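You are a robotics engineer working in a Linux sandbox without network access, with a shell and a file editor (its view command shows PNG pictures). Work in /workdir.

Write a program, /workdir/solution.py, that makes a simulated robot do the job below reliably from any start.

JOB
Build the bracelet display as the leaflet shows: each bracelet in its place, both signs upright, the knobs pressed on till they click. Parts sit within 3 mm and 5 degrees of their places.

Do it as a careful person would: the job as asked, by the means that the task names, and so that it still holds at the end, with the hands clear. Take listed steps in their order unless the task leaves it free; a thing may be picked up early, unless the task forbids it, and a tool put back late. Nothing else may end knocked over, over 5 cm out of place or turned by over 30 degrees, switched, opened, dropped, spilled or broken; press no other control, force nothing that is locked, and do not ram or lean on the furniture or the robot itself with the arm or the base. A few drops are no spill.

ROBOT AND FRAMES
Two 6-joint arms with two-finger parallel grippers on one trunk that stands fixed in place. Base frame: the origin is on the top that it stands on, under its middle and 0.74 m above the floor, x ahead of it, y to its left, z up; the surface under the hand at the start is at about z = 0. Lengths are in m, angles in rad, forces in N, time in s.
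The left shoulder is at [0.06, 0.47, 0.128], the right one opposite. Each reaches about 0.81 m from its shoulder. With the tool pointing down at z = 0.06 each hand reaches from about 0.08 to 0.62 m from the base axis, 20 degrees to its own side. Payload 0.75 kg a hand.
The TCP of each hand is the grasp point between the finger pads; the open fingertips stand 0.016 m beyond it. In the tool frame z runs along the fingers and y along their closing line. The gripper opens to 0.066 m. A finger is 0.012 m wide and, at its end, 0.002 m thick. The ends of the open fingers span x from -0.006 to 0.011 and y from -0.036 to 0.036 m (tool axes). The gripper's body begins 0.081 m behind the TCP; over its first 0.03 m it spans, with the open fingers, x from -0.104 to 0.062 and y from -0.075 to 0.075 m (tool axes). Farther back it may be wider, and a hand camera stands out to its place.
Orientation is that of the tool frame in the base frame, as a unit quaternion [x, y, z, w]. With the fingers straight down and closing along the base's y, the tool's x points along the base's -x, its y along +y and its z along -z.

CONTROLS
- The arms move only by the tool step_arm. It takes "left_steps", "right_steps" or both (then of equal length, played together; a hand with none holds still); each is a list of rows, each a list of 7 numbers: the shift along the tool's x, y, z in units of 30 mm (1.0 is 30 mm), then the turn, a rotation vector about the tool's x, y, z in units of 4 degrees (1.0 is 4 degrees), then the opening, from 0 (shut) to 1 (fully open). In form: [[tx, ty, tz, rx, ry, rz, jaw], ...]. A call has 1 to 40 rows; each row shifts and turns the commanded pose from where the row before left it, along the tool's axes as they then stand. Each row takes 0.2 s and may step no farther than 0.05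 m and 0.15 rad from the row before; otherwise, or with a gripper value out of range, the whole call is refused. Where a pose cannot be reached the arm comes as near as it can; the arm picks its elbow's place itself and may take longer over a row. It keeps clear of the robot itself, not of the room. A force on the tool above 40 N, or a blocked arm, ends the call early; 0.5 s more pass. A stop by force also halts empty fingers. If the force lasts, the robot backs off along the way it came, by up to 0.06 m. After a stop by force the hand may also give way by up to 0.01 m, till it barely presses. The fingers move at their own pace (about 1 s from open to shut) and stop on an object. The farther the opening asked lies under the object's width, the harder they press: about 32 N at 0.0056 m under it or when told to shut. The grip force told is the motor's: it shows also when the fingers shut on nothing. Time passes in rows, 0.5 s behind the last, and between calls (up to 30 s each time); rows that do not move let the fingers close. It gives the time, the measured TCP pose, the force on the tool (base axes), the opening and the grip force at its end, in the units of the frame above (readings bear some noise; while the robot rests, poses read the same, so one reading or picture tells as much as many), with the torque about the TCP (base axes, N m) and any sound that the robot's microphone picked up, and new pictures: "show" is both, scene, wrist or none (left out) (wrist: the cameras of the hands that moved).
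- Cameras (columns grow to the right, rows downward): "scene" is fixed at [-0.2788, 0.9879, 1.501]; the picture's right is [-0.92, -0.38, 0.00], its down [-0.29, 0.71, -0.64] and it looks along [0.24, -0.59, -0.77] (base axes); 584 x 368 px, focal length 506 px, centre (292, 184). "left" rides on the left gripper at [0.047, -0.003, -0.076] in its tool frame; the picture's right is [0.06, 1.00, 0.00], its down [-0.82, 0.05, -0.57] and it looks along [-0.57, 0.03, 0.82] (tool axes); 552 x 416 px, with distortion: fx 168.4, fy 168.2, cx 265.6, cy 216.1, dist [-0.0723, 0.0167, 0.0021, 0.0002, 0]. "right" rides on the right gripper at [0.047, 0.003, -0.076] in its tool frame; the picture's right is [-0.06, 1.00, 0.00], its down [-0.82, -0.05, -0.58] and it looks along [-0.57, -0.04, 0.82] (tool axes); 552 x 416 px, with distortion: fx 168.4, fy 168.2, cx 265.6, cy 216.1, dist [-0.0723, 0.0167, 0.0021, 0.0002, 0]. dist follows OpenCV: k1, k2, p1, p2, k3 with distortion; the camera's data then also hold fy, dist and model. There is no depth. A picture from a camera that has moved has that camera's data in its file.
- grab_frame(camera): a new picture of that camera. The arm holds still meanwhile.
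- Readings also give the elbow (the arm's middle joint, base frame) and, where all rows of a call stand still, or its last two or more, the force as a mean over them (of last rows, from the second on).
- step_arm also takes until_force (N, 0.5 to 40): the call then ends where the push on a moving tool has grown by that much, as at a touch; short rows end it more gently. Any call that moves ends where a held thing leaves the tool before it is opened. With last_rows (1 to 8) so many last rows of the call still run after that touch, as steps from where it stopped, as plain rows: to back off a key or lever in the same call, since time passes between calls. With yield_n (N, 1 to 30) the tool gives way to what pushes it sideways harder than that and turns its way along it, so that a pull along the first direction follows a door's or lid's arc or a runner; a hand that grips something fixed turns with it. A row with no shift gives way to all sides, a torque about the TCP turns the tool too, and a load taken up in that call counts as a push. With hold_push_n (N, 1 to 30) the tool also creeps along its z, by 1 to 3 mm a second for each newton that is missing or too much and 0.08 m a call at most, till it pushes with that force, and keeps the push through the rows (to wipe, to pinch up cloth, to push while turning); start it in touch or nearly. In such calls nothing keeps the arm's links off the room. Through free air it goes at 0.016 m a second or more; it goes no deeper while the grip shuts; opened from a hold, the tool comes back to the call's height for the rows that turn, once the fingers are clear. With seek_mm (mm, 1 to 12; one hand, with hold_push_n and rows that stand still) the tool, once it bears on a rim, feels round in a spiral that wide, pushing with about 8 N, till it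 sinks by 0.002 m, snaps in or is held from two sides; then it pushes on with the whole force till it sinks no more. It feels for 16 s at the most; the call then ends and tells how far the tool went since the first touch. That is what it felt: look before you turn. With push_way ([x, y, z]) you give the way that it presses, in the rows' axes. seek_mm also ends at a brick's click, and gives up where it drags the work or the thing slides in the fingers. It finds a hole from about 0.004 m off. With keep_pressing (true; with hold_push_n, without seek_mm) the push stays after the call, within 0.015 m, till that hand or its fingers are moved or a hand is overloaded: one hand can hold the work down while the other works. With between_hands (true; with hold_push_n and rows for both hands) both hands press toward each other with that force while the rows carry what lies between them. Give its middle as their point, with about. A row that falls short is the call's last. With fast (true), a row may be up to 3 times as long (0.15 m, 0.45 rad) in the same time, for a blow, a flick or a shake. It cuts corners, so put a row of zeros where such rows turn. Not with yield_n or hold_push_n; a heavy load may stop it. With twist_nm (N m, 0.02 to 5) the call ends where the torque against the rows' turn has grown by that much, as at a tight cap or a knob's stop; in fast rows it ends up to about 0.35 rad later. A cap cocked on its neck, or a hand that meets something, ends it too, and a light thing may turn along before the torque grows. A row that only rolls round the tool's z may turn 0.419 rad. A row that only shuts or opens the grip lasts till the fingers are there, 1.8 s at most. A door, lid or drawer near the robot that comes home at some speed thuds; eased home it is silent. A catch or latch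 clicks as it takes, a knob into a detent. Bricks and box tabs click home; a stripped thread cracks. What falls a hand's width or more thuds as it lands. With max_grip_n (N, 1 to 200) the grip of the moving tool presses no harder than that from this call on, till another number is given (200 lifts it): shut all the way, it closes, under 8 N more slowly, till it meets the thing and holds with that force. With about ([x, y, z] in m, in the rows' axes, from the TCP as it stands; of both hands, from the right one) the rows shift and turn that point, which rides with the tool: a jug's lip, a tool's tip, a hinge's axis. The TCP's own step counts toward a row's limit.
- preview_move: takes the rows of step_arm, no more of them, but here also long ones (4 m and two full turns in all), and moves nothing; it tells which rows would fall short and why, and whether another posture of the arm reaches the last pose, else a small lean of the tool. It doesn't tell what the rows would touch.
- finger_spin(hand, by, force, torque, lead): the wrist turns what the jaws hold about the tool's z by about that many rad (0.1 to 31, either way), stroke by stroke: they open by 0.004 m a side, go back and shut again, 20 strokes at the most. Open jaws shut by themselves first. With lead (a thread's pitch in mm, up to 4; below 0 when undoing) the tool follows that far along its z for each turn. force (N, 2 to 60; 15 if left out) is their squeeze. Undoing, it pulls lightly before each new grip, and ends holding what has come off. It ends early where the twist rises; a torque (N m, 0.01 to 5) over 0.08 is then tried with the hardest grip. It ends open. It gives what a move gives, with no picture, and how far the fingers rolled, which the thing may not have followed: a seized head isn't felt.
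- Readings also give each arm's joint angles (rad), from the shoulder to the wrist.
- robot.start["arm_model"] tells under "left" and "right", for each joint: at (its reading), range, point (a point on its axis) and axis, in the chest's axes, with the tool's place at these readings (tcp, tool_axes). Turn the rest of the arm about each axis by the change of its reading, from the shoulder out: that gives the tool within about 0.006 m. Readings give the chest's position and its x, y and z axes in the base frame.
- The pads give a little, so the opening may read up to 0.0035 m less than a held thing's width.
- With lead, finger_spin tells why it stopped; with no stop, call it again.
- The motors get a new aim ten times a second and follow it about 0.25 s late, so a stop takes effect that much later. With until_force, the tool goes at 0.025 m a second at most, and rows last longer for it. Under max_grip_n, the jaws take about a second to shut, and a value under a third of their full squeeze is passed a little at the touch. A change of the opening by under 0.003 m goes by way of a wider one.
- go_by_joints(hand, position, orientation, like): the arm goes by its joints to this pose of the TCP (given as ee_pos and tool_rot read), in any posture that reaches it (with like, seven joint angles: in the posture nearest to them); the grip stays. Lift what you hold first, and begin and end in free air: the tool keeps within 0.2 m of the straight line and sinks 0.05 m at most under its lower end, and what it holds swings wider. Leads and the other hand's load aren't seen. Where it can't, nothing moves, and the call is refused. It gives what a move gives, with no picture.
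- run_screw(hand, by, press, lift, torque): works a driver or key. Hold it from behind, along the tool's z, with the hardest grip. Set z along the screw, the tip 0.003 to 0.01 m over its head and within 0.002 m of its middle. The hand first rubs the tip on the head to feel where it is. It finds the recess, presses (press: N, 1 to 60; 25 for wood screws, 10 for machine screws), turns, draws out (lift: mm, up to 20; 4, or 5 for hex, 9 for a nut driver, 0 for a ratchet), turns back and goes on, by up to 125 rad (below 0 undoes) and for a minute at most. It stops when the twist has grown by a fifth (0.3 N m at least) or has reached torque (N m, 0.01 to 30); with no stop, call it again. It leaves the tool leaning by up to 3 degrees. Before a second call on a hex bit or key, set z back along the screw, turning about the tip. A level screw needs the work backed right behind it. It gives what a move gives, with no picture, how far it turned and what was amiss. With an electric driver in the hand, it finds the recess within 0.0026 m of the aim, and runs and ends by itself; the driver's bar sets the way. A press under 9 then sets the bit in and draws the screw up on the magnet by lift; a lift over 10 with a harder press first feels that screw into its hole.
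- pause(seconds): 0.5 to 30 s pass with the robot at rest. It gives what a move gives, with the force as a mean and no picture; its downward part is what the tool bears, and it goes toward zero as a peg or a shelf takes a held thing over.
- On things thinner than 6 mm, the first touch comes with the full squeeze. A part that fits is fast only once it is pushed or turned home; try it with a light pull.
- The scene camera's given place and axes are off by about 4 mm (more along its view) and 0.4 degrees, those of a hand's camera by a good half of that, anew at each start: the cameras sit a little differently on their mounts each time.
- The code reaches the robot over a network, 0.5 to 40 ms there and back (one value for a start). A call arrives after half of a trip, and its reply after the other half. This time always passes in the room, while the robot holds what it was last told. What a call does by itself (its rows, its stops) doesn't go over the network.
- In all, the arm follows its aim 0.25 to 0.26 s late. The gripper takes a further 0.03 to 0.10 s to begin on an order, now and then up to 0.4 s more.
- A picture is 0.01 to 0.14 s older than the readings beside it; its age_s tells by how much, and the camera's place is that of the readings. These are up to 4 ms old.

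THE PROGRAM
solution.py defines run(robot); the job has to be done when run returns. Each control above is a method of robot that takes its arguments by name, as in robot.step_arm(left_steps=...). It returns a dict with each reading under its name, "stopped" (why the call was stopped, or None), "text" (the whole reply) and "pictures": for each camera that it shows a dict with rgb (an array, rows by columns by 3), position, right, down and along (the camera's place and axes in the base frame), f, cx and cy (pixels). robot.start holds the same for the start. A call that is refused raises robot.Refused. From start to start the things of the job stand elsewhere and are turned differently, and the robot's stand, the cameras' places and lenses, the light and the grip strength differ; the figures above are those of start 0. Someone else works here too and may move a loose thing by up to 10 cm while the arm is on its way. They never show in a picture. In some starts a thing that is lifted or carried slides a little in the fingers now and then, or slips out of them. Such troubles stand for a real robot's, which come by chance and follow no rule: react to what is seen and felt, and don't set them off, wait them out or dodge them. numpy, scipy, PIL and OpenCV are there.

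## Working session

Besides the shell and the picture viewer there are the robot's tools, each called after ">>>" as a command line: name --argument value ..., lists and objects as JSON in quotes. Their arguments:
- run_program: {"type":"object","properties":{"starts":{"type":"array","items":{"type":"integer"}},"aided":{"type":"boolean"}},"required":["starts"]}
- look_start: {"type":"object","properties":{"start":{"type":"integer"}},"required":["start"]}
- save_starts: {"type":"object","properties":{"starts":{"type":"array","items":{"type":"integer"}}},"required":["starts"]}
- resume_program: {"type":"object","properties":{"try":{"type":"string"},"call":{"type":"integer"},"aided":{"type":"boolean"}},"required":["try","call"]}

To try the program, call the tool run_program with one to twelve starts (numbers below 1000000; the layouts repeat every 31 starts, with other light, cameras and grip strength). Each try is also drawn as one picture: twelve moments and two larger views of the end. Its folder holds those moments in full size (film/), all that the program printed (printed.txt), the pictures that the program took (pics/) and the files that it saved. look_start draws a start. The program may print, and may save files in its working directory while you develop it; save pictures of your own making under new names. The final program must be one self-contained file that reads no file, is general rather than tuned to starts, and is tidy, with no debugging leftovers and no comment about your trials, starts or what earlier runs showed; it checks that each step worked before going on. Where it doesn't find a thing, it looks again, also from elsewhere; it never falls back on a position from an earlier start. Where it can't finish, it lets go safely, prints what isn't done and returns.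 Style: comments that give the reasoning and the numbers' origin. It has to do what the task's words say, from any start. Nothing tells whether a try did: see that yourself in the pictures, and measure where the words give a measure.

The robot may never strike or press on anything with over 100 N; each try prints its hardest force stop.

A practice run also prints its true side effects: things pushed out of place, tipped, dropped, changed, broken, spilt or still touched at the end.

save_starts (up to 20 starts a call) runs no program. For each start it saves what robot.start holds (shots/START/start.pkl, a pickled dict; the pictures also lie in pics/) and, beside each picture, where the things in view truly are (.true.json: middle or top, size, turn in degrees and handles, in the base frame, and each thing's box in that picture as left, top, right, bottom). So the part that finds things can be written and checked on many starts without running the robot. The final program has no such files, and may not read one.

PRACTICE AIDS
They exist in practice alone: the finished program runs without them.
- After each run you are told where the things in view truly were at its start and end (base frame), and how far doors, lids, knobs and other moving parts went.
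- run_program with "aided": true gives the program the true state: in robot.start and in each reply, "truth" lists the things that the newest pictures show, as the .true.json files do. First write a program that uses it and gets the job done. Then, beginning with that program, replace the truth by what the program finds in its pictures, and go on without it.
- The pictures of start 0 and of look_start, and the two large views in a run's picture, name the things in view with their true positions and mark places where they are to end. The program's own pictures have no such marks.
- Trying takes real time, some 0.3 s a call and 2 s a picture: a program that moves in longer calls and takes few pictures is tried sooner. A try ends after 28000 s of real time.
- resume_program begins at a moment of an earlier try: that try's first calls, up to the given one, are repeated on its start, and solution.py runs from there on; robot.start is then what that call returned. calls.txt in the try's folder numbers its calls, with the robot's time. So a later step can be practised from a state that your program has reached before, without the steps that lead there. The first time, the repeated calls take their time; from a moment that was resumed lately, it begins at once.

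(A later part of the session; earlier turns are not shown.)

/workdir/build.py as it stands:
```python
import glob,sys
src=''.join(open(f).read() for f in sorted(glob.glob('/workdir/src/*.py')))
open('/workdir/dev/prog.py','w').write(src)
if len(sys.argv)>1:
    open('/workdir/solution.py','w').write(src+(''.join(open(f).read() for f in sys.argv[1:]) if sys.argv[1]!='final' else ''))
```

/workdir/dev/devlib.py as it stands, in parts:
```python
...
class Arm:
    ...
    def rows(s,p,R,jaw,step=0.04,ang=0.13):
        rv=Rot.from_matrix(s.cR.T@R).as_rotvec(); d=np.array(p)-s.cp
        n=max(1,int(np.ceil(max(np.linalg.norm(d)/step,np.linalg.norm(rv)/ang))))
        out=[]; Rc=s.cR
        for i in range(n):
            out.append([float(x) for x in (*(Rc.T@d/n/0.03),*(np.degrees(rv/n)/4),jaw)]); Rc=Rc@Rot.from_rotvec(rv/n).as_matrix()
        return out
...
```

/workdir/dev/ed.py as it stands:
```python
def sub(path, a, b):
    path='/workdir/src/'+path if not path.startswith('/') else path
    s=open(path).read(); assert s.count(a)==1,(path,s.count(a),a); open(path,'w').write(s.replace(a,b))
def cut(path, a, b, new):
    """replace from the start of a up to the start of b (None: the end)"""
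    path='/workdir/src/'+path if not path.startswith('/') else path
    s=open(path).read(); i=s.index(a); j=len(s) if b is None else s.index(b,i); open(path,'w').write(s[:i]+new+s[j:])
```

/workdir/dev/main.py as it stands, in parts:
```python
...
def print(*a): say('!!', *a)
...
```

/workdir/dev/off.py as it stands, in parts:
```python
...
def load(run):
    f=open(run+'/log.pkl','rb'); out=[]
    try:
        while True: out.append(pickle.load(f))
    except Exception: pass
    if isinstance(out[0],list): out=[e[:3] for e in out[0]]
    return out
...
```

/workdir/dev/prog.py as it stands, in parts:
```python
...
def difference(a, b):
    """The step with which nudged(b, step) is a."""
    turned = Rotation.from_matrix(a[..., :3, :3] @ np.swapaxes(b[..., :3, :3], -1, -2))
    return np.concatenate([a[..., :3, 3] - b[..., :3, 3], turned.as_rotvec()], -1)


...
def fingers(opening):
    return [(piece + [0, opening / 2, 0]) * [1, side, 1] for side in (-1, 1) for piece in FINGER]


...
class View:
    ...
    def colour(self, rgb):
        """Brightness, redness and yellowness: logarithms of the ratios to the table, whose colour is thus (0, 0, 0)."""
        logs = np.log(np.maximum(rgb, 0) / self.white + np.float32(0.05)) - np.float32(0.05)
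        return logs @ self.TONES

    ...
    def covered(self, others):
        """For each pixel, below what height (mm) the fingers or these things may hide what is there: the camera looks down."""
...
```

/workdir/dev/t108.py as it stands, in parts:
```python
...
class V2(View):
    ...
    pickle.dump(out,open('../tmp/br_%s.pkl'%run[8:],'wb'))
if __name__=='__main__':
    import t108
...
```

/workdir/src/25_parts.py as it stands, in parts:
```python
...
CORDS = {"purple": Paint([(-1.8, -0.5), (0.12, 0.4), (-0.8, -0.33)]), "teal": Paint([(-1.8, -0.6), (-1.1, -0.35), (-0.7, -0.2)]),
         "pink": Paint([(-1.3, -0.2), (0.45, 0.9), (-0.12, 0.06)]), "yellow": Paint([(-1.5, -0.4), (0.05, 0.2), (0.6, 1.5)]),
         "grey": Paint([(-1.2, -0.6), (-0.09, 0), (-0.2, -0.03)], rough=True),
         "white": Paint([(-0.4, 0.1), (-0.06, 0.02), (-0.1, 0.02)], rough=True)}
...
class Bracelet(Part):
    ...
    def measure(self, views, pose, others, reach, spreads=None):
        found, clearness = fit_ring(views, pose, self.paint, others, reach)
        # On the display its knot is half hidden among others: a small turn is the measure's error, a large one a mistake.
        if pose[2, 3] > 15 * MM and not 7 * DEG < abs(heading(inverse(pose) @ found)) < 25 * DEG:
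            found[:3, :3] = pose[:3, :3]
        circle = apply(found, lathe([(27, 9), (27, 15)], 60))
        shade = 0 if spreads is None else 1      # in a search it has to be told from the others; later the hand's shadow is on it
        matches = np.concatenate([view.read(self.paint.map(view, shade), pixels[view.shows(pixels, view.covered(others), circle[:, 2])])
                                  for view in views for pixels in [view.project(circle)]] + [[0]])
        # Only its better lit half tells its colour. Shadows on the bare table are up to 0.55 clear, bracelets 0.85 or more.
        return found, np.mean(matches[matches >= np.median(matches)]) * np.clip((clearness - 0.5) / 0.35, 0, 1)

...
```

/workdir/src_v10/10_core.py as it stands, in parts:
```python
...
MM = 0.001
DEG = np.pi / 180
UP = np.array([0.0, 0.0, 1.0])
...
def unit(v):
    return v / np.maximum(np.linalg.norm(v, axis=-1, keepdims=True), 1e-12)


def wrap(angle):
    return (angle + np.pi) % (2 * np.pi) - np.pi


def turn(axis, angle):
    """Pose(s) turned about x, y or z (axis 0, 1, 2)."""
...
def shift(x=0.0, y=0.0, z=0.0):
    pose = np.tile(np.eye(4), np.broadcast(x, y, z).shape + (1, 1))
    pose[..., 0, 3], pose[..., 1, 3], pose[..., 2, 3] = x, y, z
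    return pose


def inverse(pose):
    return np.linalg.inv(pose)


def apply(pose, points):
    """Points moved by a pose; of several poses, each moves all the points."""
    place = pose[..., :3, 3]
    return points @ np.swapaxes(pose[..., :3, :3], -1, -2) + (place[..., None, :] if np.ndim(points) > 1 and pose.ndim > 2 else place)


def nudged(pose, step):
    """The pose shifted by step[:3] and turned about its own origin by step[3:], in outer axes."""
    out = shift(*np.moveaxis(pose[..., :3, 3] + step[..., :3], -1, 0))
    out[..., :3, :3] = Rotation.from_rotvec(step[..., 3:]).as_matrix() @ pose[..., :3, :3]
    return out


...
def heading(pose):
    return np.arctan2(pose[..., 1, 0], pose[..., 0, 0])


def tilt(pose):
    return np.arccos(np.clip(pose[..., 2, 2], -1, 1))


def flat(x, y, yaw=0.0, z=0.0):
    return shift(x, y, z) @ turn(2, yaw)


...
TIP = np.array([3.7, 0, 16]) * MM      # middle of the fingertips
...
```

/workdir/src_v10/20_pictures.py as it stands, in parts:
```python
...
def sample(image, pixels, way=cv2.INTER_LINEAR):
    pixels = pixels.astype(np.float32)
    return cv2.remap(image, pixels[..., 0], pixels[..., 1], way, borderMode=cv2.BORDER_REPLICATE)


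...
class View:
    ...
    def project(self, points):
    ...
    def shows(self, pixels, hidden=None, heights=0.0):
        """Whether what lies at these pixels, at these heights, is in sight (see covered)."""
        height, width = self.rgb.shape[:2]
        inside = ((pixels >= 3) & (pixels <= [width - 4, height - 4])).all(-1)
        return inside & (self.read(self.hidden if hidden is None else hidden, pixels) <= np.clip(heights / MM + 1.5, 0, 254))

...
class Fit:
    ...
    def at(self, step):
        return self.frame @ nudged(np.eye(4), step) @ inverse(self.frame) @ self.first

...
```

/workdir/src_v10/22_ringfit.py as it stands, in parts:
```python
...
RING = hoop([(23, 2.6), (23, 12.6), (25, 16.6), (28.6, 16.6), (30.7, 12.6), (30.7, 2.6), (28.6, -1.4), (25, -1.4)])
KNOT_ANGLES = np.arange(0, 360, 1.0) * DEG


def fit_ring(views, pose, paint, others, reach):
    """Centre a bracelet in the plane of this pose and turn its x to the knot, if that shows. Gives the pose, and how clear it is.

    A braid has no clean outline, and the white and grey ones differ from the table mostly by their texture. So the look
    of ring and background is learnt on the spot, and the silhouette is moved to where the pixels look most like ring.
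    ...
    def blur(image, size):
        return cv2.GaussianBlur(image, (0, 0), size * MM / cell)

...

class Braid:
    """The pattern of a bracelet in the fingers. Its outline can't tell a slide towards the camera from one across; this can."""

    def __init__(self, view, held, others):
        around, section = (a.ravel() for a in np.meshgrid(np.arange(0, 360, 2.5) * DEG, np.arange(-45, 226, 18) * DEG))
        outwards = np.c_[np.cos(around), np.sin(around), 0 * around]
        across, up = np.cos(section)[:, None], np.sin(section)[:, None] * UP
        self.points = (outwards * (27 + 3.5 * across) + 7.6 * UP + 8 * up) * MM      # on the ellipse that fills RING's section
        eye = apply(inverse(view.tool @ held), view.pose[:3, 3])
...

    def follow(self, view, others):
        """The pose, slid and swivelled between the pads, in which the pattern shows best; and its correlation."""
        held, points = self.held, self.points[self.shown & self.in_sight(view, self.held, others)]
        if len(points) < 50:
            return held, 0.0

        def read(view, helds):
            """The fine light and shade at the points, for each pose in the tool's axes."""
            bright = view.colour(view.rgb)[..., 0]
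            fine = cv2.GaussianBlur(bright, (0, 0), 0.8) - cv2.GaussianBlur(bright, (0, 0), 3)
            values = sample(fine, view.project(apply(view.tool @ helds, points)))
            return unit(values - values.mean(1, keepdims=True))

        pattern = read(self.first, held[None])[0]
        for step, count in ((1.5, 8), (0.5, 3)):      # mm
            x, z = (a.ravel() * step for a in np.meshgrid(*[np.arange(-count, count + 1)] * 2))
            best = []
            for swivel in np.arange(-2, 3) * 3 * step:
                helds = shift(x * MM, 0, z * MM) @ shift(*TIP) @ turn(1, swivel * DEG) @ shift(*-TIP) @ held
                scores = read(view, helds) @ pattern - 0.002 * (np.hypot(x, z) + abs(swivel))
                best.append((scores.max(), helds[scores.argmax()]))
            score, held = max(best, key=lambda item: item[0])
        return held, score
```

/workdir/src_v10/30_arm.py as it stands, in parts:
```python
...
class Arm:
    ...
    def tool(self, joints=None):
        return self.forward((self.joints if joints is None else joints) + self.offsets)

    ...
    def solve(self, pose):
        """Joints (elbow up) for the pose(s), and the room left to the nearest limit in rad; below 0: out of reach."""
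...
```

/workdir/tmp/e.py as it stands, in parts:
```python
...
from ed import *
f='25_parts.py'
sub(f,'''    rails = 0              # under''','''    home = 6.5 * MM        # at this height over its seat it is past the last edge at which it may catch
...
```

```bash
cd /workdir/dev; cat > t109.py <<'E'
from t108 import *
def allcases(what,seated=None):
    out=[]
    for f in sorted(glob.glob('../tmp/br_*.pkl')):
        out+=[c for c in pickle.load(open(f,'rb')) if c['what']==what and (seated is None or (c['pose'][2,3]>.015)==seated)]
    return out
N=14*16; TH=np.arange(N)*2*np.pi/N; SEC=np.arange(-45,226,15)*DEG
def surface(a=3.5,b=8,z=7.6,r=27):
    o=np.stack([np.cos(TH),np.sin(TH),0*TH],-1)[None]; c,s=np.cos(SEC)[:,None,None],np.sin(SEC)[:,None,None]*UP
    return (o*(r+a*c)+z*UP+b*s)*MM, unit(o*c*b/a+s)
PT,NR=surface()
def visible(v,pose):
    P=apply(pose,PT); eye=apply(inverse(pose),v.pose[:3,3]); ray=unit(eye-PT); f=(NR*ray).sum(-1)
    return (f>.3)&v.shows(v.project(P),v.cover,P[...,2])&(np.abs(wrap(TH))>14*DEG)
def read(v,pose,vis):
    """high-passed along the ring"""
    b=sample(v.bright.astype(np.float32),v.project(apply(pose,PT)))*vis
    box=lambda a:cv2.blur(np.hstack([a,a,a]).astype(np.float32),(17,1))[:,N:2*N]
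    return (b-box(b)/np.maximum(box(vis),1e-3))*vis
H=np.arange(1,4); E=np.exp(14j*H[:,None]*TH)
def learn(cs):
    num=0;den=0
    for c in cs:
        for v in c['V']:
            vis=visible(v,c['fit']); b=read(v,c['fit'],vis); num=num+2*b@E.conj().T; den=den+vis.sum(1)
    return num/np.maximum(den,200)[:,None],den
def fit(c,C,pose,span=2.,yaws=np.arange(-12,12.1,.25)):
    V=[(v,visible(v,pose)) for v in c['V']]; pat=(C@E).real; pn=np.sqrt(sum((pat**2*vis).sum() for _,vis in V))+1e-9
    rot=np.exp(14j*H[:,None]*yaws*DEG)
    def score(p):
        z=0;n=0
        for v,vis in V: b=read(v,p,vis); z=z+((b@E.conj().T)*C.conj()).sum(0); n+=(b**2).sum()
        s=(z@rot).real/np.sqrt(n+1e-9)/pn; return s.max(),yaws[s.argmax()]
    for step,n in((span/2,2),(.4,1),(.2,1)):
        best=max((score(pose@shift(x*step*MM,y*step*MM))+(x,y) for x in range(-n,n+1) for y in range(-n,n+1)))
        pose=pose@shift(best[2]*step*MM,best[3]*step*MM)
    return pose@turn(2,best[1]*DEG),best[0]
def report(cs):
    for name in list(CORDS)+['']:
        s=[c for c in cs if name in c['name']]
        e=lambda k:np.array([[*(c[k]-c['true'])[:2,3]*1e3,wrap(heading(c[k])-heading(c['true']))/DEG] for c in s])
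        a,b=e('pose'),e('fit'); r=lambda a:'xy %.2f max %.1f yaw %.2f rms %.2f max %.1f'%(np.sqrt((a[:,:2]**2).sum(1).mean()),np.hypot(a[:,0],a[:,1]).max(),a[:,2].mean(),np.sqrt((a[:,2]**2).mean()),np.abs(a[:,2]).max())
        print(name.ljust(7),len(s),'old',r(a),'| new',r(b),'| corr %.2f..%.2f'%(min(c['s'] for c in s),np.median([c['s'] for c in s])))
if __name__=='__main__':
    tab=allcases('look',False); sea=allcases('look',True)
    for c in tab+sea: c['fit']=flat(*c['pose'][:2,3],heading(c['true']),c['pose'][2,3])
    for it in range(2):
        C,den=learn(tab+sea)
        for c in tab+sea: c['fit'],c['s']=fit(c,C,c['pose'])
    report(tab); report(sea); pickle.dump(C,open('../tmp/C.pkl','wb'))
    for s,c,d in zip(SEC,C,den): print('%4.0f %6d'%(s/DEG,d),np.abs(c).round(2),(np.angle(c)/DEG).round(0))
E
time python3 t109.py
```

```text
purple  26 old xy 2.45 max 4.7 yaw 0.19 rms 0.62 max 1.2 | new xy 2.65 max 5.3 yaw 0.16 rms 0.58 max 1.1 | corr 0.56..0.81
teal    19 old xy 1.86 max 4.2 yaw -0.54 rms 1.32 max 3.5 | new xy 2.08 max 3.9 yaw 0.37 rms 0.65 max 1.2 | corr 0.72..0.80
pink    19 old xy 1.50 max 2.8 yaw 0.08 rms 0.67 max 1.5 | new xy 1.83 max 3.9 yaw -0.04 rms 0.46 max 0.9 | corr 0.79..0.86
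yellow  24 old xy 1.78 max 4.0 yaw 0.53 rms 0.74 max 1.4 | new xy 1.71 max 3.4 yaw 0.44 rms 0.59 max 1.3 | corr 0.73..0.84
grey    19 old xy 2.27 max 4.0 yaw -0.71 rms 0.95 max 2.1 | new xy 2.36 max 4.2 yaw -0.26 rms 0.47 max 1.1 | corr 0.80..0.85
white   22 old xy 2.03 max 3.1 yaw 0.26 rms 1.73 max 4.1 | new xy 2.17 max 3.8 yaw 0.44 rms 0.61 max 1.2 | corr 0.73..0.84
        129 old xy 2.03 max 4.7 yaw 0.01 rms 1.07 max 4.1 | new xy 2.17 max 5.3 yaw 0.20 rms 0.57 max 1.3 | corr 0.56..0.83
purple  45 old xy 0.68 max 1.5 yaw -0.10 rms 0.70 max 2.1 | new xy 0.73 max 1.6 yaw 0.09 rms 0.46 max 1.1 | corr 0.80..0.85
teal    36 old xy 0.80 max 1.4 yaw -0.77 rms 1.45 max 3.9 | new xy 0.78 max 1.2 yaw 0.25 rms 0.52 max 1.0 | corr 0.76..0.83
pink    26 old xy 0.65 max 1.1 yaw 0.33 rms 0.84 max 2.0 | new xy 0.75 max 1.4 yaw 0.26 rms 0.50 max 1.0 | corr 0.81..0.85
yellow  34 old xy 1.16 max 2.0 yaw 0.06 rms 0.53 max 1.1 | new xy 0.97 max 1.6 yaw 0.12 rms 0.42 max 1.0 | corr 0.72..0.83
grey    24 old xy 1.08 max 1.9 yaw -0.61 rms 0.99 max 2.0 | new xy 0.76 max 1.5 yaw -0.42 rms 0.65 max 1.1 | corr 0.76..0.85
white   31 old xy 0.85 max 1.5 yaw 0.42 rms 1.70 max 3.7 | new xy 0.92 max 2.0 yaw 0.40 rms 0.65 max 1.4 | corr 0.71..0.84
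        196 old xy 0.88 max 2.0 yaw -0.12 rms 1.10 max 3.9 | new xy 0.82 max 2.0 yaw 0.13 rms 0.53 max 1.4 | corr 0.71..0.84
 -45      0 [0. 0. 0.] [0. 0. 0.]
 -30     16 [0.02 0.02 0.  ] [-61. -32. 138.]
 -15    113 [0.05 0.1  0.02] [ 74.  12. -12.]
   0    626 [0.08 0.23 0.02] [  72.    2. -163.]
  15  12275 [0.09 0.25 0.09] [-18.   2. 124.]
  30  25925 [0.21 0.17 0.1 ] [-50.  -7. 125.]
  45  40766 [0.28 0.11 0.08] [-65.  14. 122.]
  60  75594 [0.22 0.1  0.04] [-72.  41. 119.]
  75  81515 [0.1  0.14 0.02] [-75.  46.  87.]
  90  79780 [0.13 0.16 0.02] [ 98.  46. -15.]
 105  77127 [0.32 0.14 0.04] [103.  47. -41.]
 120  72815 [0.37 0.09 0.05] [114.  48. -50.]
 135  48388 [0.31 0.07 0.05] [125.  15. -60.]
 150  33180 [0.17 0.09 0.05] [131.  -7. -58.]
 165   5401 [0.03 0.11 0.02] [-92.  -5. -57.]
 180   1930 [0.02 0.11 0.02] [-69.   1. -61.]
 195    872 [0.02 0.08 0.02] [138.  -1. -46.]
 210     75 [0.02 0.   0.02] [-126.   92.  109.]
 225     54 [0.02 0.03 0.01] [  70. -174. -165.]
real	0m37.754s
user	0m36.752s
sys	0m0.455s
```

```bash
cd /workdir/dev
cat > t110.py <<'E'
from t109 import allcases,report
from t108 import *
class Br:
    WAVE=None; A,B,Z,R=3.5,8,7.6,27; SEC=np.arange(0,181,15)*DEG; W=300; FACE=.35; BLUR=.5
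    def __init__(s,views,pose):
        sec,th=np.meshgrid(s.SEC,np.arange(4,108)*2*np.pi/112,indexing='ij')
        o=np.stack([np.cos(th),np.sin(th),0*th],-1); c,u=np.cos(sec)[...,None],np.sin(sec)[...,None]*UP
        P=((o*(s.R+s.A*c)+s.Z*UP+s.B*u)*MM).reshape(-1,8,3); Nn=unit(o*c*s.B/s.A+u).reshape(-1,8,3); row=np.repeat(np.arange(len(s.SEC)),13)
        s.parts=[]; rows=[]
        for v in views:
            W=apply(pose,P); eye=apply(inverse(pose),v.pose[:3,3])
            ok=(((Nn*unit(eye-P)).sum(-1)>s.FACE)&v.shows(v.project(W),v.cover,W[...,2])).all(1)
            px=v.focal[0]/np.linalg.norm(eye)*MM
            s.parts.append((v,cv2.GaussianBlur(v.bright.astype(np.float32),(0,0),s.BLUR*px),P[ok].reshape(-1,3))); rows.append(row[ok])
        s.rows=np.concatenate(rows)
        if s.WAVE is not None: s.pattern=unit(s.WAVE[s.rows].ravel())
    def raw(s,poses):
        b=np.hstack([sample(im,v.project(apply(poses,P))) for v,im,P in s.parts if len(P)]).reshape(len(poses),-1,8)
        return b-b.mean(-1,keepdims=True)
    def read(s,poses): return unit(s.raw(poses).reshape(len(poses),-1))
    def fit(s,pose,axes,spread,grid_):
        if len(s.rows)<15: return pose,0
        spread=np.array(spread); rel=inverse(axes)@pose
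        mv=lambda st:axes@nudged(np.broadcast_to(np.eye(4),st.shape[:-1]+(4,4)),st)@rel
        st=np.stack([a.ravel() for a in np.meshgrid(*grid_)],-1)
        step=st[(s.read(mv(st))@s.pattern-0.5*((st/spread)**2).sum(1)/s.W).argmax()]
        h=np.array([.3*MM]*3+[.012]*3)
        for _ in range(10):
            L=s.read(mv(step+np.vstack([np.zeros(6),np.diag(h),-np.diag(h)]))); J=(L[1:7]-L[7:])/2/h[:,None]
            step=step+np.linalg.solve(s.W*J@J.T+np.diag(spread**-2.),s.W*J@(s.pattern-L[0])-step/spread**2)
        return mv(step),L[0]@s.pattern
def learn(cs):
    num=np.zeros((len(Br.SEC),8)); den=np.zeros(len(Br.SEC))
    for c in cs:
        b=Br(c['V'],c['fit'])
        if len(b.rows): np.add.at(num,b.rows,b.raw(c['fit'][None])[0]); np.add.at(den,b.rows,1)
    Br.WAVE=num/np.maximum(den,50)[:,None]; return den
r=lambda n,d:np.arange(-n,n+1)*d
def level(c):
    p=c['pose']; c['fit'],c['s']=Br(c['V'],p).fit(p,p,[2*MM,2*MM,.3*MM,.005,.005,.2],[r(2,MM),r(2,MM),[0],[0],[0],r(4,3*DEG)])
def inhand(c):
    p=c['pose']; v=c['V'][0]; x,_,z=v.tool[2,:3]; plumb=v.tool@shift(*TIP)@turn(1,np.arctan2(x,z)); plumb[:3,3]=p[:3,3]+.009*UP
    c['fit'],c['s']=Br(c['V'],p).fit(p,plumb,[3*MM,1*MM,3*MM,.02,.08,.1],[r(2,1.2*MM),[0],r(2,1.2*MM),[0],[0],r(3,3*DEG)])
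def rep2(cs):
    for k in('pose','fit'):
        e=[]
        for c in cs:
            v=c['V'][0]; ax=unit(np.cross(v.tool[:3,1],UP)); ay=np.cross(UP,ax); d=(apply(c[k],9*MM*UP)-apply(c['true'],9*MM*UP))*1e3
            e.append([d@ax,d@ay,d[2],wrap(heading(c[k])-heading(c['true']))/DEG,tilt(c[k])/DEG-c['tilt']])
        e=np.array(e); print(k.ljust(5),len(e),'mean',e.mean(0),'sd',e.std(0),'max',np.abs(e).max(0))
    print('corr',np.percentile([c['s'] for c in cs],[0,5,50]))
if __name__=='__main__':
    tab=allcases('look',False); sea=allcases('look',True); held=allcases('held')
    near=[c for c in held if np.linalg.norm((c['pose']-c['base'])[:2,3])<.09 and c['pose'][2,3]<.08]
    for c in tab+sea: c['fit']=flat(*c['pose'][:2,3],heading(c['true']),c['pose'][2,3])
    for it in range(2):
        learn(tab+sea)
        for c in tab+sea: level(c)
    rep2(tab); rep2(sea)
    for it in range(3):
        for c in held: inhand(c)
        rep2(near); print(learn(tab+sea+held))
    print((Br.WAVE*100).round(0))
E
time python3 t110.py
```

```text
pose  129 mean [-0.14  0.08 -0.01  0.01  0.  ] sd [1.6  1.23 1.14 1.07 0.  ] max [3.99 3.73 3.15 4.09 0.  ]
fit   129 mean [-0.01  0.4  -0.3   0.15  0.06] sd [1.75 1.23 1.16 0.52 0.05] max [4.32 3.98 3.59 1.46 0.24]
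corr [0.66 0.77 0.85]
pose  196 mean [-0.22 -0.15 -0.02 -0.12  0.29] sd [0.55 0.62 0.7  1.1  0.14] max [1.61 1.95 2.41 3.85 0.64]
fit   196 mean [-0.12  0.06 -0.04  0.09  0.31] sd [0.54 0.58 0.48 0.51 0.15] max [1.65 1.39 1.71 1.53 0.68]
corr [0.77 0.82 0.87]
pose  195 mean [-0.45  0.21  0.33 -0.1   0.11] sd [1.05 0.63 1.49 1.18 0.72] max [ 4.92  1.73 11.22  4.57  5.73]
fit   195 mean [ 0.28  0.19  0.77 -0.07  1.57] sd [1.13 0.71 1.46 1.2  1.81] max [ 4.92  2.9  12.03  8.53  6.61]
corr [0.  0.  0.8]
[ 515.  861. 2116. 3341. 5781. 6823. 8323. 8184. 7327. 4654. 2823. 1866. 1498.]
pose  195 mean [-0.45  0.21  0.33 -0.1   0.11] sd [1.05 0.63 1.49 1.18 0.72] max [ 4.92  1.73 11.22  4.57  5.73]
fit   195 mean [ 0.17  0.18  0.84 -0.04  1.48] sd [1.09 0.71 1.53 1.02 1.68] max [ 4.92  2.71 13.6   3.81  6.49]
corr [0.   0.   0.83]
[ 514.  870. 2129. 3343. 5786. 6811. 8306. 8190. 7338. 4647. 2826. 1870. 1505.]
pose  195 mean [-0.45  0.21  0.33 -0.1   0.11] sd [1.05 0.63 1.49 1.18 0.72] max [ 4.92  1.73 11.22  4.57  5.73]
fit   195 mean [ 0.15  0.18  0.84 -0.04  1.46] sd [1.09 0.71 1.55 1.01 1.65] max [ 4.92  2.66 13.87  3.81  6.11]
corr [0.   0.   0.83]
[ 514.  873. 2129. 3345. 5785. 6804. 8304. 8191. 7339. 4645. 2823. 1867. 1503.]
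[[ 31.   6. -21.  17.  33. -10. -36. -20.]
 [ 36.  14. -37.  24.  38. -12. -39. -23.]
 [ 13. -10. -41.  10.  26.  16.  -3. -11.]
 [  4. -27. -46.   2.  20.  23.  18.   6.]
 [  3. -26. -35.  -0.  14.  14.  17.  14.]
 [  9. -16. -21.   5.  12.  -4.   3.  12.]
 [ 11.   0.   3.  13.  10. -19. -19.   2.]
 [ 13.  15.  20.  19.   5. -30. -36.  -6.]
 [ 18.  25.  26.  16.  -5. -35. -39.  -5.]
 [ 18.  21.  15.   2.  -7. -23. -28.   1.]
 [ 12.   5.  -7.  -8.   7.   0. -12.   3.]
 [ 14.  -7. -22.  -9.  18.   8. -11.   8.]
 [ 12.  -3. -14.  -2.  12.   1. -11.   5.]]
real	0m30.483s
user	0m28.967s
sys	0m1.568s
```

```bash
cd /workdir/dev; cat > t111.py <<'E'
from t110 import *
tab=allcases('look',False); sea=allcases('look',True); held=allcases('held')
near=[c for c in held if np.linalg.norm((c['pose']-c['base'])[:2,3])<.09 and c['pose'][2,3]<.08]
n=[len(Br(c['V'],c['pose']).rows) for c in near]; print(np.percentile(n,[0,5,10,25,50,75,100]))
print([(c['run'],c['k'],k) for c,k in zip(near,n) if k<15])
far=[c for c in held if not any(c is d for d in near)]
print(np.percentile([len(Br(c['V'],c['pose']).rows) for c in far],[0,5,10,25,50,75,100]))
near=[c for c,k in zip(near,n) if k>=15]; sea=sea[::2]; tab=tab[::2]; held=near+far[::3]
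for A,B,Z,R in[(3.5,8,7.6,27),(3.5,6,9,27),(3.5,4,11,27),(3,8,7,27),(2.5,6,9,27),(4,8,9,27)]:
    Br.A,Br.B,Br.Z,Br.R=A,B,Z,R
    for c in tab+sea: c['fit']=flat(*c['pose'][:2,3],heading(c['true']),c['pose'][2,3])
    for it in range(2):
        learn(tab+sea+held*it)
        for c in tab+sea: level(c)
        for c in held: inhand(c)
    print(A,B,Z,R,[round(np.mean([c['s'] for c in s]),3) for s in(tab,sea,near)]); rep2(near); rep2(sea)
E
time python3 t111.py | grep -v '^pose\|^corr'
```

```text
[ 0.   6.7 10.  15.  24.  30.  79. ]
[('039_start10', 37, 13), ('039_start10', 43, 11), ('039_start10', 44, 11), ('039_start12', 43, 6), ('039_start12', 44, 14), ('039_start13', 23, 8), ('039_start13', 29, 10), ('039_start13', 30, 14), ('039_start151', 29, 6), ('039_start151', 30, 11), ('039_start151', 36, 6), ('039_start151', 37, 14), ('039_start151', 52, 11), ('039_start151', 85, 9), ('039_start27', 29, 7), ('039_start27', 57, 12), ('039_start28', 39, 14), ('039_start28', 40, 0), ('039_start28', 46, 12), ('039_start37', 29, 5), ('039_start37', 30, 12), ('039_start37', 62, 13), ('039_start7', 30, 11), ('039_start7', 36, 2), ('039_start7', 37, 13), ('039_start7', 46, 10), ('039_start7', 52, 9), ('039_start7', 53, 10), ('039_start8', 77, 10), ('040_start10', 34, 11), ('040_start10', 41, 12), ('040_start10', 42, 14), ('040_start10', 51, 14), ('040_start10', 69, 10), ('040_start151', 50, 6), ('040_start151', 66, 9), ('040_start151', 85, 10), ('040_start2', 31, 6), ('040_start2', 32, 10), ('040_start27', 29, 7), ('040_start27', 45, 7), ('040_start28', 30, 5), ('040_start28', 31, 9), ('040_start7', 29, 2), ('040_start7', 30, 8), ('040_start7', 39, 12)]
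[ 0.  18.4 29.  54.5 63.  68.  88. ]
3.5 8 7.6 27 [np.float64(0.824), np.float64(0.859), np.float64(0.842)]
fit   149 mean [0.36 0.19 0.99 0.04 1.97] sd [0.99 0.74 1.55 1.18 1.52] max [ 3.66  2.74 13.44  8.78  6.31]
fit   98 mean [-0.06  0.05 -0.02  0.1   0.32] sd [0.49 0.6  0.47 0.54 0.15] max [1.13 1.39 1.38 1.37 0.65]
3.5 6 9 27 [np.float64(0.809), np.float64(0.854), np.float64(0.844)]
fit   149 mean [0.54 0.18 1.35 0.04 2.1 ] sd [1.01 0.69 1.52 1.07 1.59] max [ 3.64  2.26 13.71  8.41  6.66]
fit   98 mean [-0.01  0.09  0.21  0.11  0.33] sd [0.49 0.58 0.47 0.55 0.15] max [1.17 1.37 1.33 1.35 0.68]
3.5 4 11 27 [np.float64(0.799), np.float64(0.849), np.float64(0.835)]
fit   149 mean [0.7  0.18 1.1  0.06 2.23] sd [1.19 0.68 1.5  0.85 1.65] max [ 4.52  2.18 13.2   2.24  6.7 ]
fit   98 mean [-0.01  0.08  0.15  0.08  0.33] sd [0.49 0.59 0.47 0.55 0.15] max [1.16 1.36 1.27 1.34 0.71]
3 8 7 27 [np.float64(0.844), np.float64(0.86), np.float64(0.824)]
fit   149 mean [0.09 0.2  1.68 0.11 1.88] sd [0.95 0.73 1.61 1.15 1.53] max [ 3.02  2.47 14.06  8.23  6.74]
fit   98 mean [-0.02  0.1   0.26  0.14  0.33] sd [0.48 0.59 0.47 0.55 0.15] max [1.15 1.37 1.39 1.37 0.68]
2.5 6 9 27 [np.float64(0.857), np.float64(0.861), np.float64(0.824)]
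fit   149 mean [0.13 0.2  1.68 0.07 1.96] sd [1.02 0.72 1.58 1.32 1.67] max [ 3.55  2.22 13.37 11.58  7.88]
fit   98 mean [-0.02  0.09  0.24  0.11  0.33] sd [0.49 0.59 0.47 0.54 0.15] max [1.15 1.39 1.38 1.34 0.68]
4 8 9 27 [np.float64(0.787), np.float64(0.84), np.float64(0.818)]
fit   149 mean [ 0.75  0.15 -0.49  0.02  2.35] sd [1.09 0.69 1.61 0.86 1.89] max [ 4.39  2.32 12.4   2.58  6.99]
fit   98 mean [-0.16 -0.05 -0.61  0.09  0.31] sd [0.48 0.62 0.48 0.54 0.14] max [1.15 1.41 1.8  1.33 0.68]
real	1m7.691s
user	1m6.559s
sys	0m1.177s
```

```bash
cd /workdir/dev; cat > t112.py <<'E'
from t110 import *
tab=allcases('look',False); sea=allcases('look',True); held=allcases('held')
key=lambda c:(c['run'],c['k']); seq=sorted(tab+sea+held,key=key); carries=[]; cur=None
for c in seq:
    if c['what']=='look': cur=None
    elif cur is None: cur=[c]; carries.append(cur)
    else: cur.append(c)
isnear=lambda c:np.linalg.norm((c['pose']-c['base'])[:2,3])<.09 and .02<c['pose'][2,3]<.08
carries=[q for q in carries if len(q)>1 and isnear(q[-1])]; first=[q[0] for q in carries]; sea=sea[::2]; tab=tab[::2]
print(len(carries),np.percentile([len(Br(c['V'],c['pose']).rows) for c in first],[0,5,25,50]))
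def grasp(c,sp):
    p=c['pose']; v=c['V'][0]; x,_,z=v.tool[2,:3]; plumb=v.tool@shift(*TIP)@turn(1,np.arctan2(x,z)); plumb[:3,3]=p[:3,3]+.009*UP
    c['fit'],c['s']=Br(c['V'],p).fit(p,plumb,sp,[r(2,1.2*MM),[0],[0],[0],[0],r(4,3*DEG)])
for A,B,Z,R in[(3.5,8,7.6,27),(3,8,7.6,27),(2.5,6,9.5,27)]:
  Br.A,Br.B,Br.Z,Br.R=A,B,Z,R
  for c in tab+sea: c['fit']=flat(*c['pose'][:2,3],heading(c['true']),c['pose'][2,3])
  for it in range(2):
    learn(tab+sea+first*it)
    for c in tab+sea: level(c)
    for c in first: grasp(c,[2*MM,1*MM,.3*MM,.005,.005,.2])
  for sp in([2*MM,1*MM,.3*MM,.005,.005,.2],[2*MM,1*MM,2*MM,.005,.005,.2],[2*MM,1*MM,2*MM,.02,.03,.2]):
    for q in carries:
        grasp(q[0],sp); q[-1]['fit']=q[-1]['pose']@inverse(q[0]['pose'])@q[0]['fit']; q[-1]['s']=q[0]['s']
    print(A,B,Z,sp[2],sp[3])
    rep2([q[-1] for q in carries if q[0]['pose'][2,3]<.015]); rep2([q[-1] for q in carries if q[0]['pose'][2,3]>.015])
E
time python3 t112.py | awk '!(/^pose/ && n++>1)' | cut -c1-150 | grep -v "^corr.*xx"
```

```text
152 [ 2.  6. 31. 63.]
3.5 8 7.6 0.0003 0.005
pose  109 mean [-0.5   0.3   0.61 -0.04 -0.05] sd [1.23 0.58 1.76 1.12 0.87] max [ 4.92  1.73 11.22  4.57  5.73]
fit   109 mean [ 0.78  0.17  0.9  -0.18  0.12] sd [1.21 0.65 1.7  0.62 0.93] max [ 4.87  1.71 12.61  2.12  5.74]
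corr [0.31 0.55 0.69]
pose  43 mean [-0.44  0.06 -0.03 -0.2   0.26] sd [0.82 0.63 0.98 1.27 0.42] max [2.41 1.23 2.95 3.81 1.35]
fit   43 mean [-0.42  0.05 -0.02 -0.44  0.28] sd [0.73 0.63 0.93 2.36 0.41] max [ 1.91  1.64  2.95 13.72  1.35]
corr [0. 0. 0.]
3.5 8 7.6 0.002 0.005
fit   109 mean [ 0.47  0.18  1.21 -0.14  0.09] sd [1.07 0.64 1.67 0.61 0.91] max [ 4.03  1.76 13.01  1.94  5.54]
corr [0.31 0.55 0.69]
fit   43 mean [-0.42  0.05  0.04 -0.44  0.28] sd [0.76 0.63 1.07 2.36 0.42] max [ 1.91  1.64  2.95 13.78  1.35]
corr [0. 0. 0.]
3.5 8 7.6 0.002 0.02
fit   109 mean [ 0.74  0.19  0.98 -0.09  1.06] sd [1.02 0.64 1.7  0.63 1.21] max [ 3.86  1.69 13.01  2.07  4.41]
corr [0.34 0.57 0.7 ]
fit   43 mean [-0.3   0.08  0.15 -0.36  1.05] sd [0.78 0.64 1.08 2.36 1.1 ] max [ 1.91  1.88  2.99 13.35  3.81]
corr [0. 0. 0.]
3 8 7.6 0.0003 0.005
fit   109 mean [ 0.81  0.21  0.9  -0.28  0.15] sd [1.29 0.66 1.72 1.31 0.94] max [ 4.86  1.78 12.68 12.2   5.69]
corr [0.34 0.54 0.68]
fit   43 mean [-0.46  0.02  0.01 -0.48  0.27] sd [0.73 0.63 0.9  2.36 0.41] max [ 1.91  1.57  2.95 13.78  1.35]
corr [0. 0. 0.]
3 8 7.6 0.002 0.005
fit   109 mean [ 0.43  0.22  1.25 -0.24  0.11] sd [1.17 0.66 1.76 1.28 0.92] max [ 4.19  1.84 13.2  11.99  5.76]
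corr [0.35 0.54 0.69]
fit   43 mean [-0.49  0.    0.13 -0.51  0.26] sd [0.74 0.63 1.07 2.35 0.41] max [ 1.91  1.53  2.95 13.83  1.35]
corr [0. 0. 0.]
3 8 7.6 0.002 0.02
fit   109 mean [ 0.78  0.23  0.93 -0.19  1.2 ] sd [1.17 0.66 1.79 1.27 1.26] max [ 4.61  1.77 13.16 11.57  4.72]
corr [0.37 0.55 0.7 ]
fit   43 mean [-0.34  0.05  0.21 -0.41  1.08] sd [0.79 0.62 1.05 2.32 1.11] max [ 1.91  1.69  2.95 13.22  3.63]
corr [0. 0. 0.]
2.5 6 9.5 0.0003 0.005
fit   109 mean [ 0.84  0.19  0.86 -0.45  0.18] sd [1.55 0.68 1.72 2.47 0.96] max [ 6.01  1.82 12.54 13.83  5.92]
corr [0.36 0.52 0.69]
fit   43 mean [-0.48  0.    0.01 -0.5   0.27] sd [0.76 0.62 0.89 2.29 0.41] max [ 1.91  1.59  2.95 13.45  1.35]
corr [0. 0. 0.]
2.5 6 9.5 0.002 0.005
fit   109 mean [ 0.48  0.2   1.16 -0.43  0.14] sd [1.42 0.68 1.74 2.47 0.92] max [ 5.36  1.89 12.76 13.95  5.78]
corr [0.36 0.52 0.7 ]
fit   43 mean [-0.51 -0.01  0.12 -0.51  0.26] sd [0.8  0.63 1.01 2.26 0.42] max [ 2.56  1.62  2.95 13.18  1.35]
corr [0. 0. 0.]
2.5 6 9.5 0.002 0.02
fit   109 mean [ 0.86  0.21  0.78 -0.37  1.24] sd [1.35 0.69 1.73 2.48 1.27] max [ 5.17  1.81 12.8  14.93  4.93]
corr [0.38 0.53 0.72]
fit   43 mean [-0.39  0.05  0.24 -0.4   1.02] sd [0.85 0.63 1.06 2.17 1.1 ] max [ 2.6   1.5   3.1  12.25  5.26]
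corr [0. 0. 0.]
real	0m31.884s
user	0m30.349s
sys	0m1.602s
```

```bash
cd /workdir/dev; cat > t113.py <<'E'
from t110 import *
import collections
seq=sorted(allcases('look')+allcases('held'),key=lambda c:(c['run'],c['k'])); rows=[]
for i,c in enumerate(seq):
    if c['what']=='held' and seq[i-1]['what']=='look' and seq[i-1]['name']==c['name']:
        j=i
        while j+1<len(seq) and seq[j+1]['what']=='held' and seq[j+1]['run']==c['run']: j+=1
        if j+1==len(seq) or seq[j+1]['name']!=c['name']: continue
        e=lambda c:wrap(heading(c['true'])-heading(c['pose']))/DEG
        v=c['V'][0]; gy=wrap(np.arctan2(v.tool[1,1],v.tool[0,1])-np.pi/2-heading(c['pose']))/DEG%360
        lean=np.arctan2(v.tool[2,0],-v.tool[2,2])/DEG
        after=wrap(heading(seq[j+1]['true'])-heading(seq[j]['true']))/DEG if seq[j+1]['pose'][2,3]>.015 else np.nan
        rows.append((c['pose'][2,3]>.015,round(gy/15)*15%360,c['name'],e(seq[i-1]),e(c)-e(seq[i-1]),e(seq[j])-e(c),after,lean,c['run'],c['k']))
for seated in(False,True):
    print('re-grip' if seated else 'table')
    for g in sorted({r[1] for r in rows if r[0]==seated}):
        s=[r for r in rows if r[0]==seated and r[1]==g]; a=np.array([r[4:7] for r in s])
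        print('%3d n=%2d'%(g,len(s)),'mean',np.nanmean(a,0).round(1),'sd',np.nanstd(a,0).round(1),[(r[2][:4],*np.round(r[4:8]).tolist()) for r in s if np.nanmax(np.abs(r[4:7]))>1.7])
E
python3 t113.py 2>/dev/null
```

```text
table
 15 n= 7 mean [ 1.2 -0.1  0.6] sd [1.6 0.5 0.4] [('whit', 3.0, 0.0, nan, 12.0), ('whit', 4.0, -0.0, nan, 12.0)]
 45 n=13 mean [-0.5  0.2 -0.3] sd [1.3 0.4 0.5] [('yell', -3.0, -1.0, nan, 0.0), ('yell', 2.0, 0.0, nan, 12.0), ('pink', -3.0, 1.0, -0.0, 0.0)]
135 n=13 mean [-0.1  0.2 -0.4] sd [0.3 0.5 1. ] [('whit', -0.0, 0.0, -3.0, -11.0)]
165 n=16 mean [-0.1  0.  -0.1] sd [0.5 0.5 0.5] []
195 n= 7 mean [-0.1 -0.1  0.3] sd [0.3 0.6 0.4] []
210 n= 3 mean [ 5.3 -0.1  nan] sd [4.4 0.1 nan] [('purp', 8.0, -0.0, nan, 24.0), ('purp', 9.0, -0.0, nan, 24.0)]
225 n=23 mean [-0.1  0.  -0. ] sd [0.4 0.4 0.6] []
315 n=16 mean [-0.2 -0.1  0.2] sd [0.7 0.6 0.8] [('whit', -2.0, -0.0, 0.0, -24.0), ('teal', -1.0, 0.0, 2.0, -24.0), ('whit', -1.0, 0.0, 2.0, -12.0)]
345 n=27 mean [-0.5  0.1  0.1] sd [2.2 0.6 1.2] [('purp', -8.0, -0.0, nan, 24.0), ('teal', 0.0, 0.0, 4.0, -24.0), ('teal', 1.0, 0.0, -2.0, -22.0), ('purp', -8.0, 0.0, nan, 24.0), ('purp', -1.0, 2.0, -1.0, -24.0), ('teal', -1.0, 0.0, 2.0, -24.0)]
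re-grip
 15 n= 8 mean [-0.1  0.  -0.2] sd [0.3 0.1 0.9] []
 45 n= 2 mean [ 0.6 -0.1 -0. ] sd [0.6 0.  0. ] []
135 n= 4 mean [-0.3  0.  -0.3] sd [0.3 0.2 0.5] []
165 n= 5 mean [ 0.2  0.  -0.1] sd [0.2 0.1 0.8] []
195 n= 2 mean [0.  0.3 0.1] sd [0.1 0.2 1.1] []
225 n= 3 mean [-0.  -0.1  0.3] sd [0.1 0.2 0.4] []
315 n=13 mean [0.1 0.2 0.1] sd [0.6 0.4 0.8] [('whit', -0.0, -0.0, 2.0, -24.0)]
345 n= 6 mean [ 0.2 -0.  -0.3] sd [0.4 0.4 0.4] []
```

```bash
cd /workdir/dev; cat > t114.py <<'E'
from t110 import *
tab=allcases('look',False); sea=allcases('look',True); Br.SEC=np.arange(30,151,15)*DEG
for c in tab+sea: c['fit']=flat(*c['pose'][:2,3],heading(c['true']),c['pose'][2,3])
for it in range(2):
    print(learn(tab+sea))
    for c in tab+sea: level(c)
rep2(tab); rep2(sea); print(repr((Br.WAVE*100).round(0).astype(int)))
print(np.percentile([len(Br(c['V'],c['pose']).rows) for c in sea],[0,5,50]),np.percentile([len(Br(c['V'],c['pose']).rows) for c in tab],[0,5,50]))
E
python3 t114.py
```

```text
[ 998. 1816. 4052. 4786. 4640. 4403. 4018. 2056.  811.]
[1001. 1813. 4040. 4779. 4650. 4417. 4005. 2047.  799.]
pose  129 mean [-0.14  0.08 -0.01  0.01  0.  ] sd [1.6  1.23 1.14 1.07 0.  ] max [3.99 3.73 3.15 4.09 0.  ]
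fit   129 mean [-0.01  0.41 -0.29  0.16  0.06] sd [1.75 1.23 1.16 0.52 0.05] max [4.32 3.98 3.61 1.47 0.23]
corr [0.67 0.78 0.85]
pose  196 mean [-0.22 -0.15 -0.02 -0.12  0.29] sd [0.55 0.62 0.7  1.1  0.14] max [1.61 1.95 2.41 3.85 0.64]
fit   196 mean [-0.12  0.06 -0.04  0.1   0.31] sd [0.54 0.58 0.48 0.51 0.15] max [1.65 1.39 1.73 1.53 0.68]
corr [0.78 0.82 0.87]
array([[ 11, -14, -44,   9,  24,  19,   3,  -7],
       [  4, -26, -47,   3,  19,  23,  18,   6],
       [  3, -25, -33,   1,  13,  12,  15,  14],
       [  9, -18, -21,   6,  13,  -4,   2,  13],
       [ 13,  -2,   1,  16,  12, -23, -23,   5],
       [ 15,  16,  23,  23,   6, -36, -41,  -4],
       [ 19,  26,  28,  17,  -5, -39, -44,  -2],
       [ 21,  25,  20,   4,  -6, -28, -37,   1],
       [ 15,  15,   7,  -4,   1, -11, -25,   1]])
[51. 75. 87.] [76. 78. 84.]
```

```bash
cd /workdir/dev; python3 - <<'E'
from ed import *
sub('22_ringfit.py','''KNOT_ANGLES = np.arange(0, 360, 1.0) * DEG
''','''KNOT_ANGLES = np.arange(0, 360, 1.0) * DEG
# Every braid has 14 waves, with the knot in the middle of one. This is the light and shade of a wave (%) in pictures from above:
# the rows go across the cord, inwards, and the columns along it.
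WAVE = np.array([[11, -14, -44, 9, 24, 19, 3, -7], [4, -26, -47, 3, 19, 23, 18, 6], [3, -25, -33, 1, 13, 12, 15, 14],
                 [9, -18, -21, 6, 13, -4, 2, 13], [13, -2, 1, 16, 12, -23, -23, 5], [15, 16, 23, 23, 6, -36, -41, -4],
                 [19, 26, 28, 17, -5, -39, -44, -2], [21, 25, 20, 4, -6, -28, -37, 1], [15, 15, 7, -4, 1, -11, -25, 1]])
''')
cut('22_ringfit.py','class Braid:','    def follow(','''class Cord:
    """Points on a bracelet, at these angles round it and round the ellipse that fills RING's section."""

    def __init__(self, around, section):
        around, section = (a.ravel() * DEG for a in np.meshgrid(around, section))
        outwards = np.c_[np.cos(around), np.sin(around), 0 * around]
        across, up = np.cos(section)[:, None], np.sin(section)[:, None] * UP
        self.points, self.normals = (outwards * (27 + 3.5 * across) + 7.6 * UP + 8 * up) * MM, unit(2 * outwards * across + up)

    def in_sight(self, view, pose, others, facing=0.5):
        points, eye = apply(pose, self.points), apply(inverse(pose), view.pose[:3, 3])
        return (((self.normals * unit(eye - self.points)).sum(1) > facing)
                & view.shows(view.project(points), view.covered(others), points[:, 2]))


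def fit_waves(views, pose, others):
    """Set a bracelet's pose right by its waves, within 2.5 mm and half a wave. They tell its turn to half a degree, where the
    knot may be 4 degrees out. From above they correlate by 0.65 or more; if they don't show, the pose stays."""
    cord = Cord(np.arange(4, 108) * 360 / 112, np.arange(30, 151, 15))      # all but the knot's wave
    shown = [cord.in_sight(view, pose, others, 0.35).reshape(-1, 8).all(1) for view in views]
    if np.sum(shown) < 25:
        return pose
    pattern = unit(np.concatenate([np.repeat(WAVE, 13, 0)[waves] for waves in shown]).ravel())
    sights = [(view, cv2.GaussianBlur(view.colour(view.rgb)[..., 0], (0, 0), 0.6), cord.points[np.repeat(waves, 8)])
              for view, waves in zip(views, shown) if waves.any()]
    found = pose
    for step in (1, 0.25):
        x, y, yaw = (a.ravel() * step for a in np.meshgrid(np.arange(-2, 3) * MM, np.arange(-2, 3) * MM, np.arange(-4, 5) * 2.7 * DEG))
        poses = found @ flat(x, y, yaw)
        values = np.hstack([sample(bright, view.project(apply(poses, points))) for view, bright, points in sights]).reshape(len(x), -1, 8)
        scores = unit((values - values.mean(2, keepdims=True)).reshape(len(x), -1)) @ pattern
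        found = poses[scores.argmax()]
    return found if scores.max() > 0.55 else pose


class Braid:
    """The pattern of a bracelet in the fingers. Its outline can't tell a slide towards the camera from one across; this can."""

    CORD = Cord(np.arange(0, 360, 2.5), np.arange(-45, 226, 18))

    def __init__(self, view, held, others):
        self.first, self.held, self.shown = view, held, self.CORD.in_sight(view, view.tool @ held, others)

''')
sub('22_ringfit.py',"held, points = self.held, self.points[self.shown & self.in_sight(view, self.held, others)]","held, points = self.held, self.CORD.points[self.shown & self.CORD.in_sight(view, view.tool @ self.held, others)]")
sub('25_parts.py','''            found[:3, :3] = pose[:3, :3]
''','''            found[:3, :3] = pose[:3, :3]
        found = fit_waves(views, found, others)
''')
E
cd ..; python3 build.py; awk '{ if (length($0)>136) print FILENAME": "FNR }' dev/prog.py; cd dev; cat > t115.py <<'E'
from t110 import *
import t108
t108.V2.covered=lambda s,o:s.cover
t108.V2.colour=lambda s,rgb:s.bright.astype(np.float32)[...,None]
tab=allcases('look',False); sea=allcases('look',True); last=allcases('last')
for cs in(tab,sea,last):
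    t=time.time()
    for c in cs: c['fit']=fit_waves(c['V'],c['pose'],[]); c['s']=c['fit'] is not c['pose']
    rep2(cs); print(np.mean([c['s'] for c in cs]),(time.time()-t)/len(cs))
# robustness to a wrong start
rng=np.random.default_rng(0)
for c in sea:
    p=c['fit']@flat(*rng.uniform(-1.8,1.8,2)*MM,rng.uniform(-11,11)*DEG); c['d']=difference(fit_waves(c['V'],p,[]),c['fit'])
d=np.array([c['d'] for c in sea]); print(np.abs(d[:,:2]).max(0)*1e3,np.sort(np.abs(d[:,5]))[-5:]/DEG)
E
python3 t115.py
```

```text
dev/prog.py: 521
pose  129 mean [-0.14  0.08 -0.01  0.01  0.  ] sd [1.6  1.23 1.14 1.07 0.  ] max [3.99 3.73 3.15 4.09 0.  ]
fit   129 mean [-0.    0.41 -0.01  0.11  0.  ] sd [1.73 1.25 1.14 0.56 0.  ] max [4.23 4.02 3.15 1.45 0.  ]Traceback (most recent call last):
  File "/workdir/dev/t115.py", line 9, in <module>
    rep2(cs); print(np.mean([c['s'] for c in cs]),(time.time()-t)/len(cs))
    ~~~~^^^^
  File "/workdir/dev/t110.py", line 51, in rep2
    print('corr',np.percentile([c['s'] for c in cs],[0,5,50]))
                 ~~~~~~~~~~~~~^^^^^^^^^^^^^^^^^^^^^^^^^^^^^^^
    return _quantile_unchecked(
        a, q, axis, out, overwrite_input, method, keepdims, weights)
    return _ureduce(a,
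                    func=_quantile_ureduce_func,
    ...<5 lines>...
                    overwrite_input=overwrite_input,
                    method=method)
    r = func(a, **kwargs)
    result = _quantile(arr,
                       quantiles=q,
    ...<2 lines>...
                       out=out,
                       weights=wgt)
    result = _lerp(previous,
                next,
                gamma,
                out=out)
    diff_b_a = subtract(b, a)
TypeError: numpy boolean subtract, the `-` operator, is not supported, use the bitwise_xor, the `^` operator, or the logical_xor function instead.
```

```bash
cd /workdir/dev; python3 - <<'E'
from ed import *
sub('22_ringfit.py','''        values = np.hstack([sample(bright, view.project(apply(poses, points))) for view, bright, points in sights]).reshape(len(x), -1, 8)
        scores = unit((values - values.mean(2, keepdims=True)).reshape(len(x), -1)) @ pattern
''','''        waves = np.hstack([sample(bright, view.project(apply(poses, points))) for view, bright, points in sights]).reshape(-1, 8)
        scores = unit((waves - waves.mean(1, keepdims=True)).reshape(len(poses), -1)) @ pattern
''')
E
cd ..; python3 build.py; awk '{ if (length($0)>136) print FILENAME": "FNR }' dev/prog.py; cd dev; sed -i "s/c\['s'\]=c\['fit'\] is not c\['pose'\]/c['s']=float(c['fit'] is not c['pose'])/" t115.py; python3 t115.py 2>&1 | tail -14
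```

```text
pose  129 mean [-0.14  0.08 -0.01  0.01  0.  ] sd [1.6  1.23 1.14 1.07 0.  ] max [3.99 3.73 3.15 4.09 0.  ]
fit   129 mean [-0.    0.41 -0.01  0.11  0.  ] sd [1.73 1.25 1.14 0.56 0.  ] max [4.23 4.02 3.15 1.45 0.  ]
corr [1. 1. 1.]
1.0 0.019589712453442952
pose  196 mean [-0.22 -0.15 -0.02 -0.12  0.29] sd [0.55 0.62 0.7  1.1  0.14] max [1.61 1.95 2.41 3.85 0.64]
fit   196 mean [-0.11  0.07 -0.02  0.07  0.29] sd [0.56 0.6  0.7  0.56 0.14] max [1.78 1.49 2.41 1.52 0.64]
corr [1. 1. 1.]
1.0 0.018922807002554134
pose  128 mean [0.15 0.56 0.   1.04 0.  ] sd [7.68 8.98 1.14 7.44 0.  ] max [71.4  66.76  3.15 82.22  0.  ]
fit   128 mean [1.26 0.65 0.   0.74 0.  ] sd [7.64 9.   1.14 7.38 0.  ] max [71.4  66.76  3.15 82.22  0.  ]
corr [0. 0. 1.]
0.7265625 0.013465281575918198
[0.38 0.45] [0.6  0.63 0.68 0.91 0.99]
```

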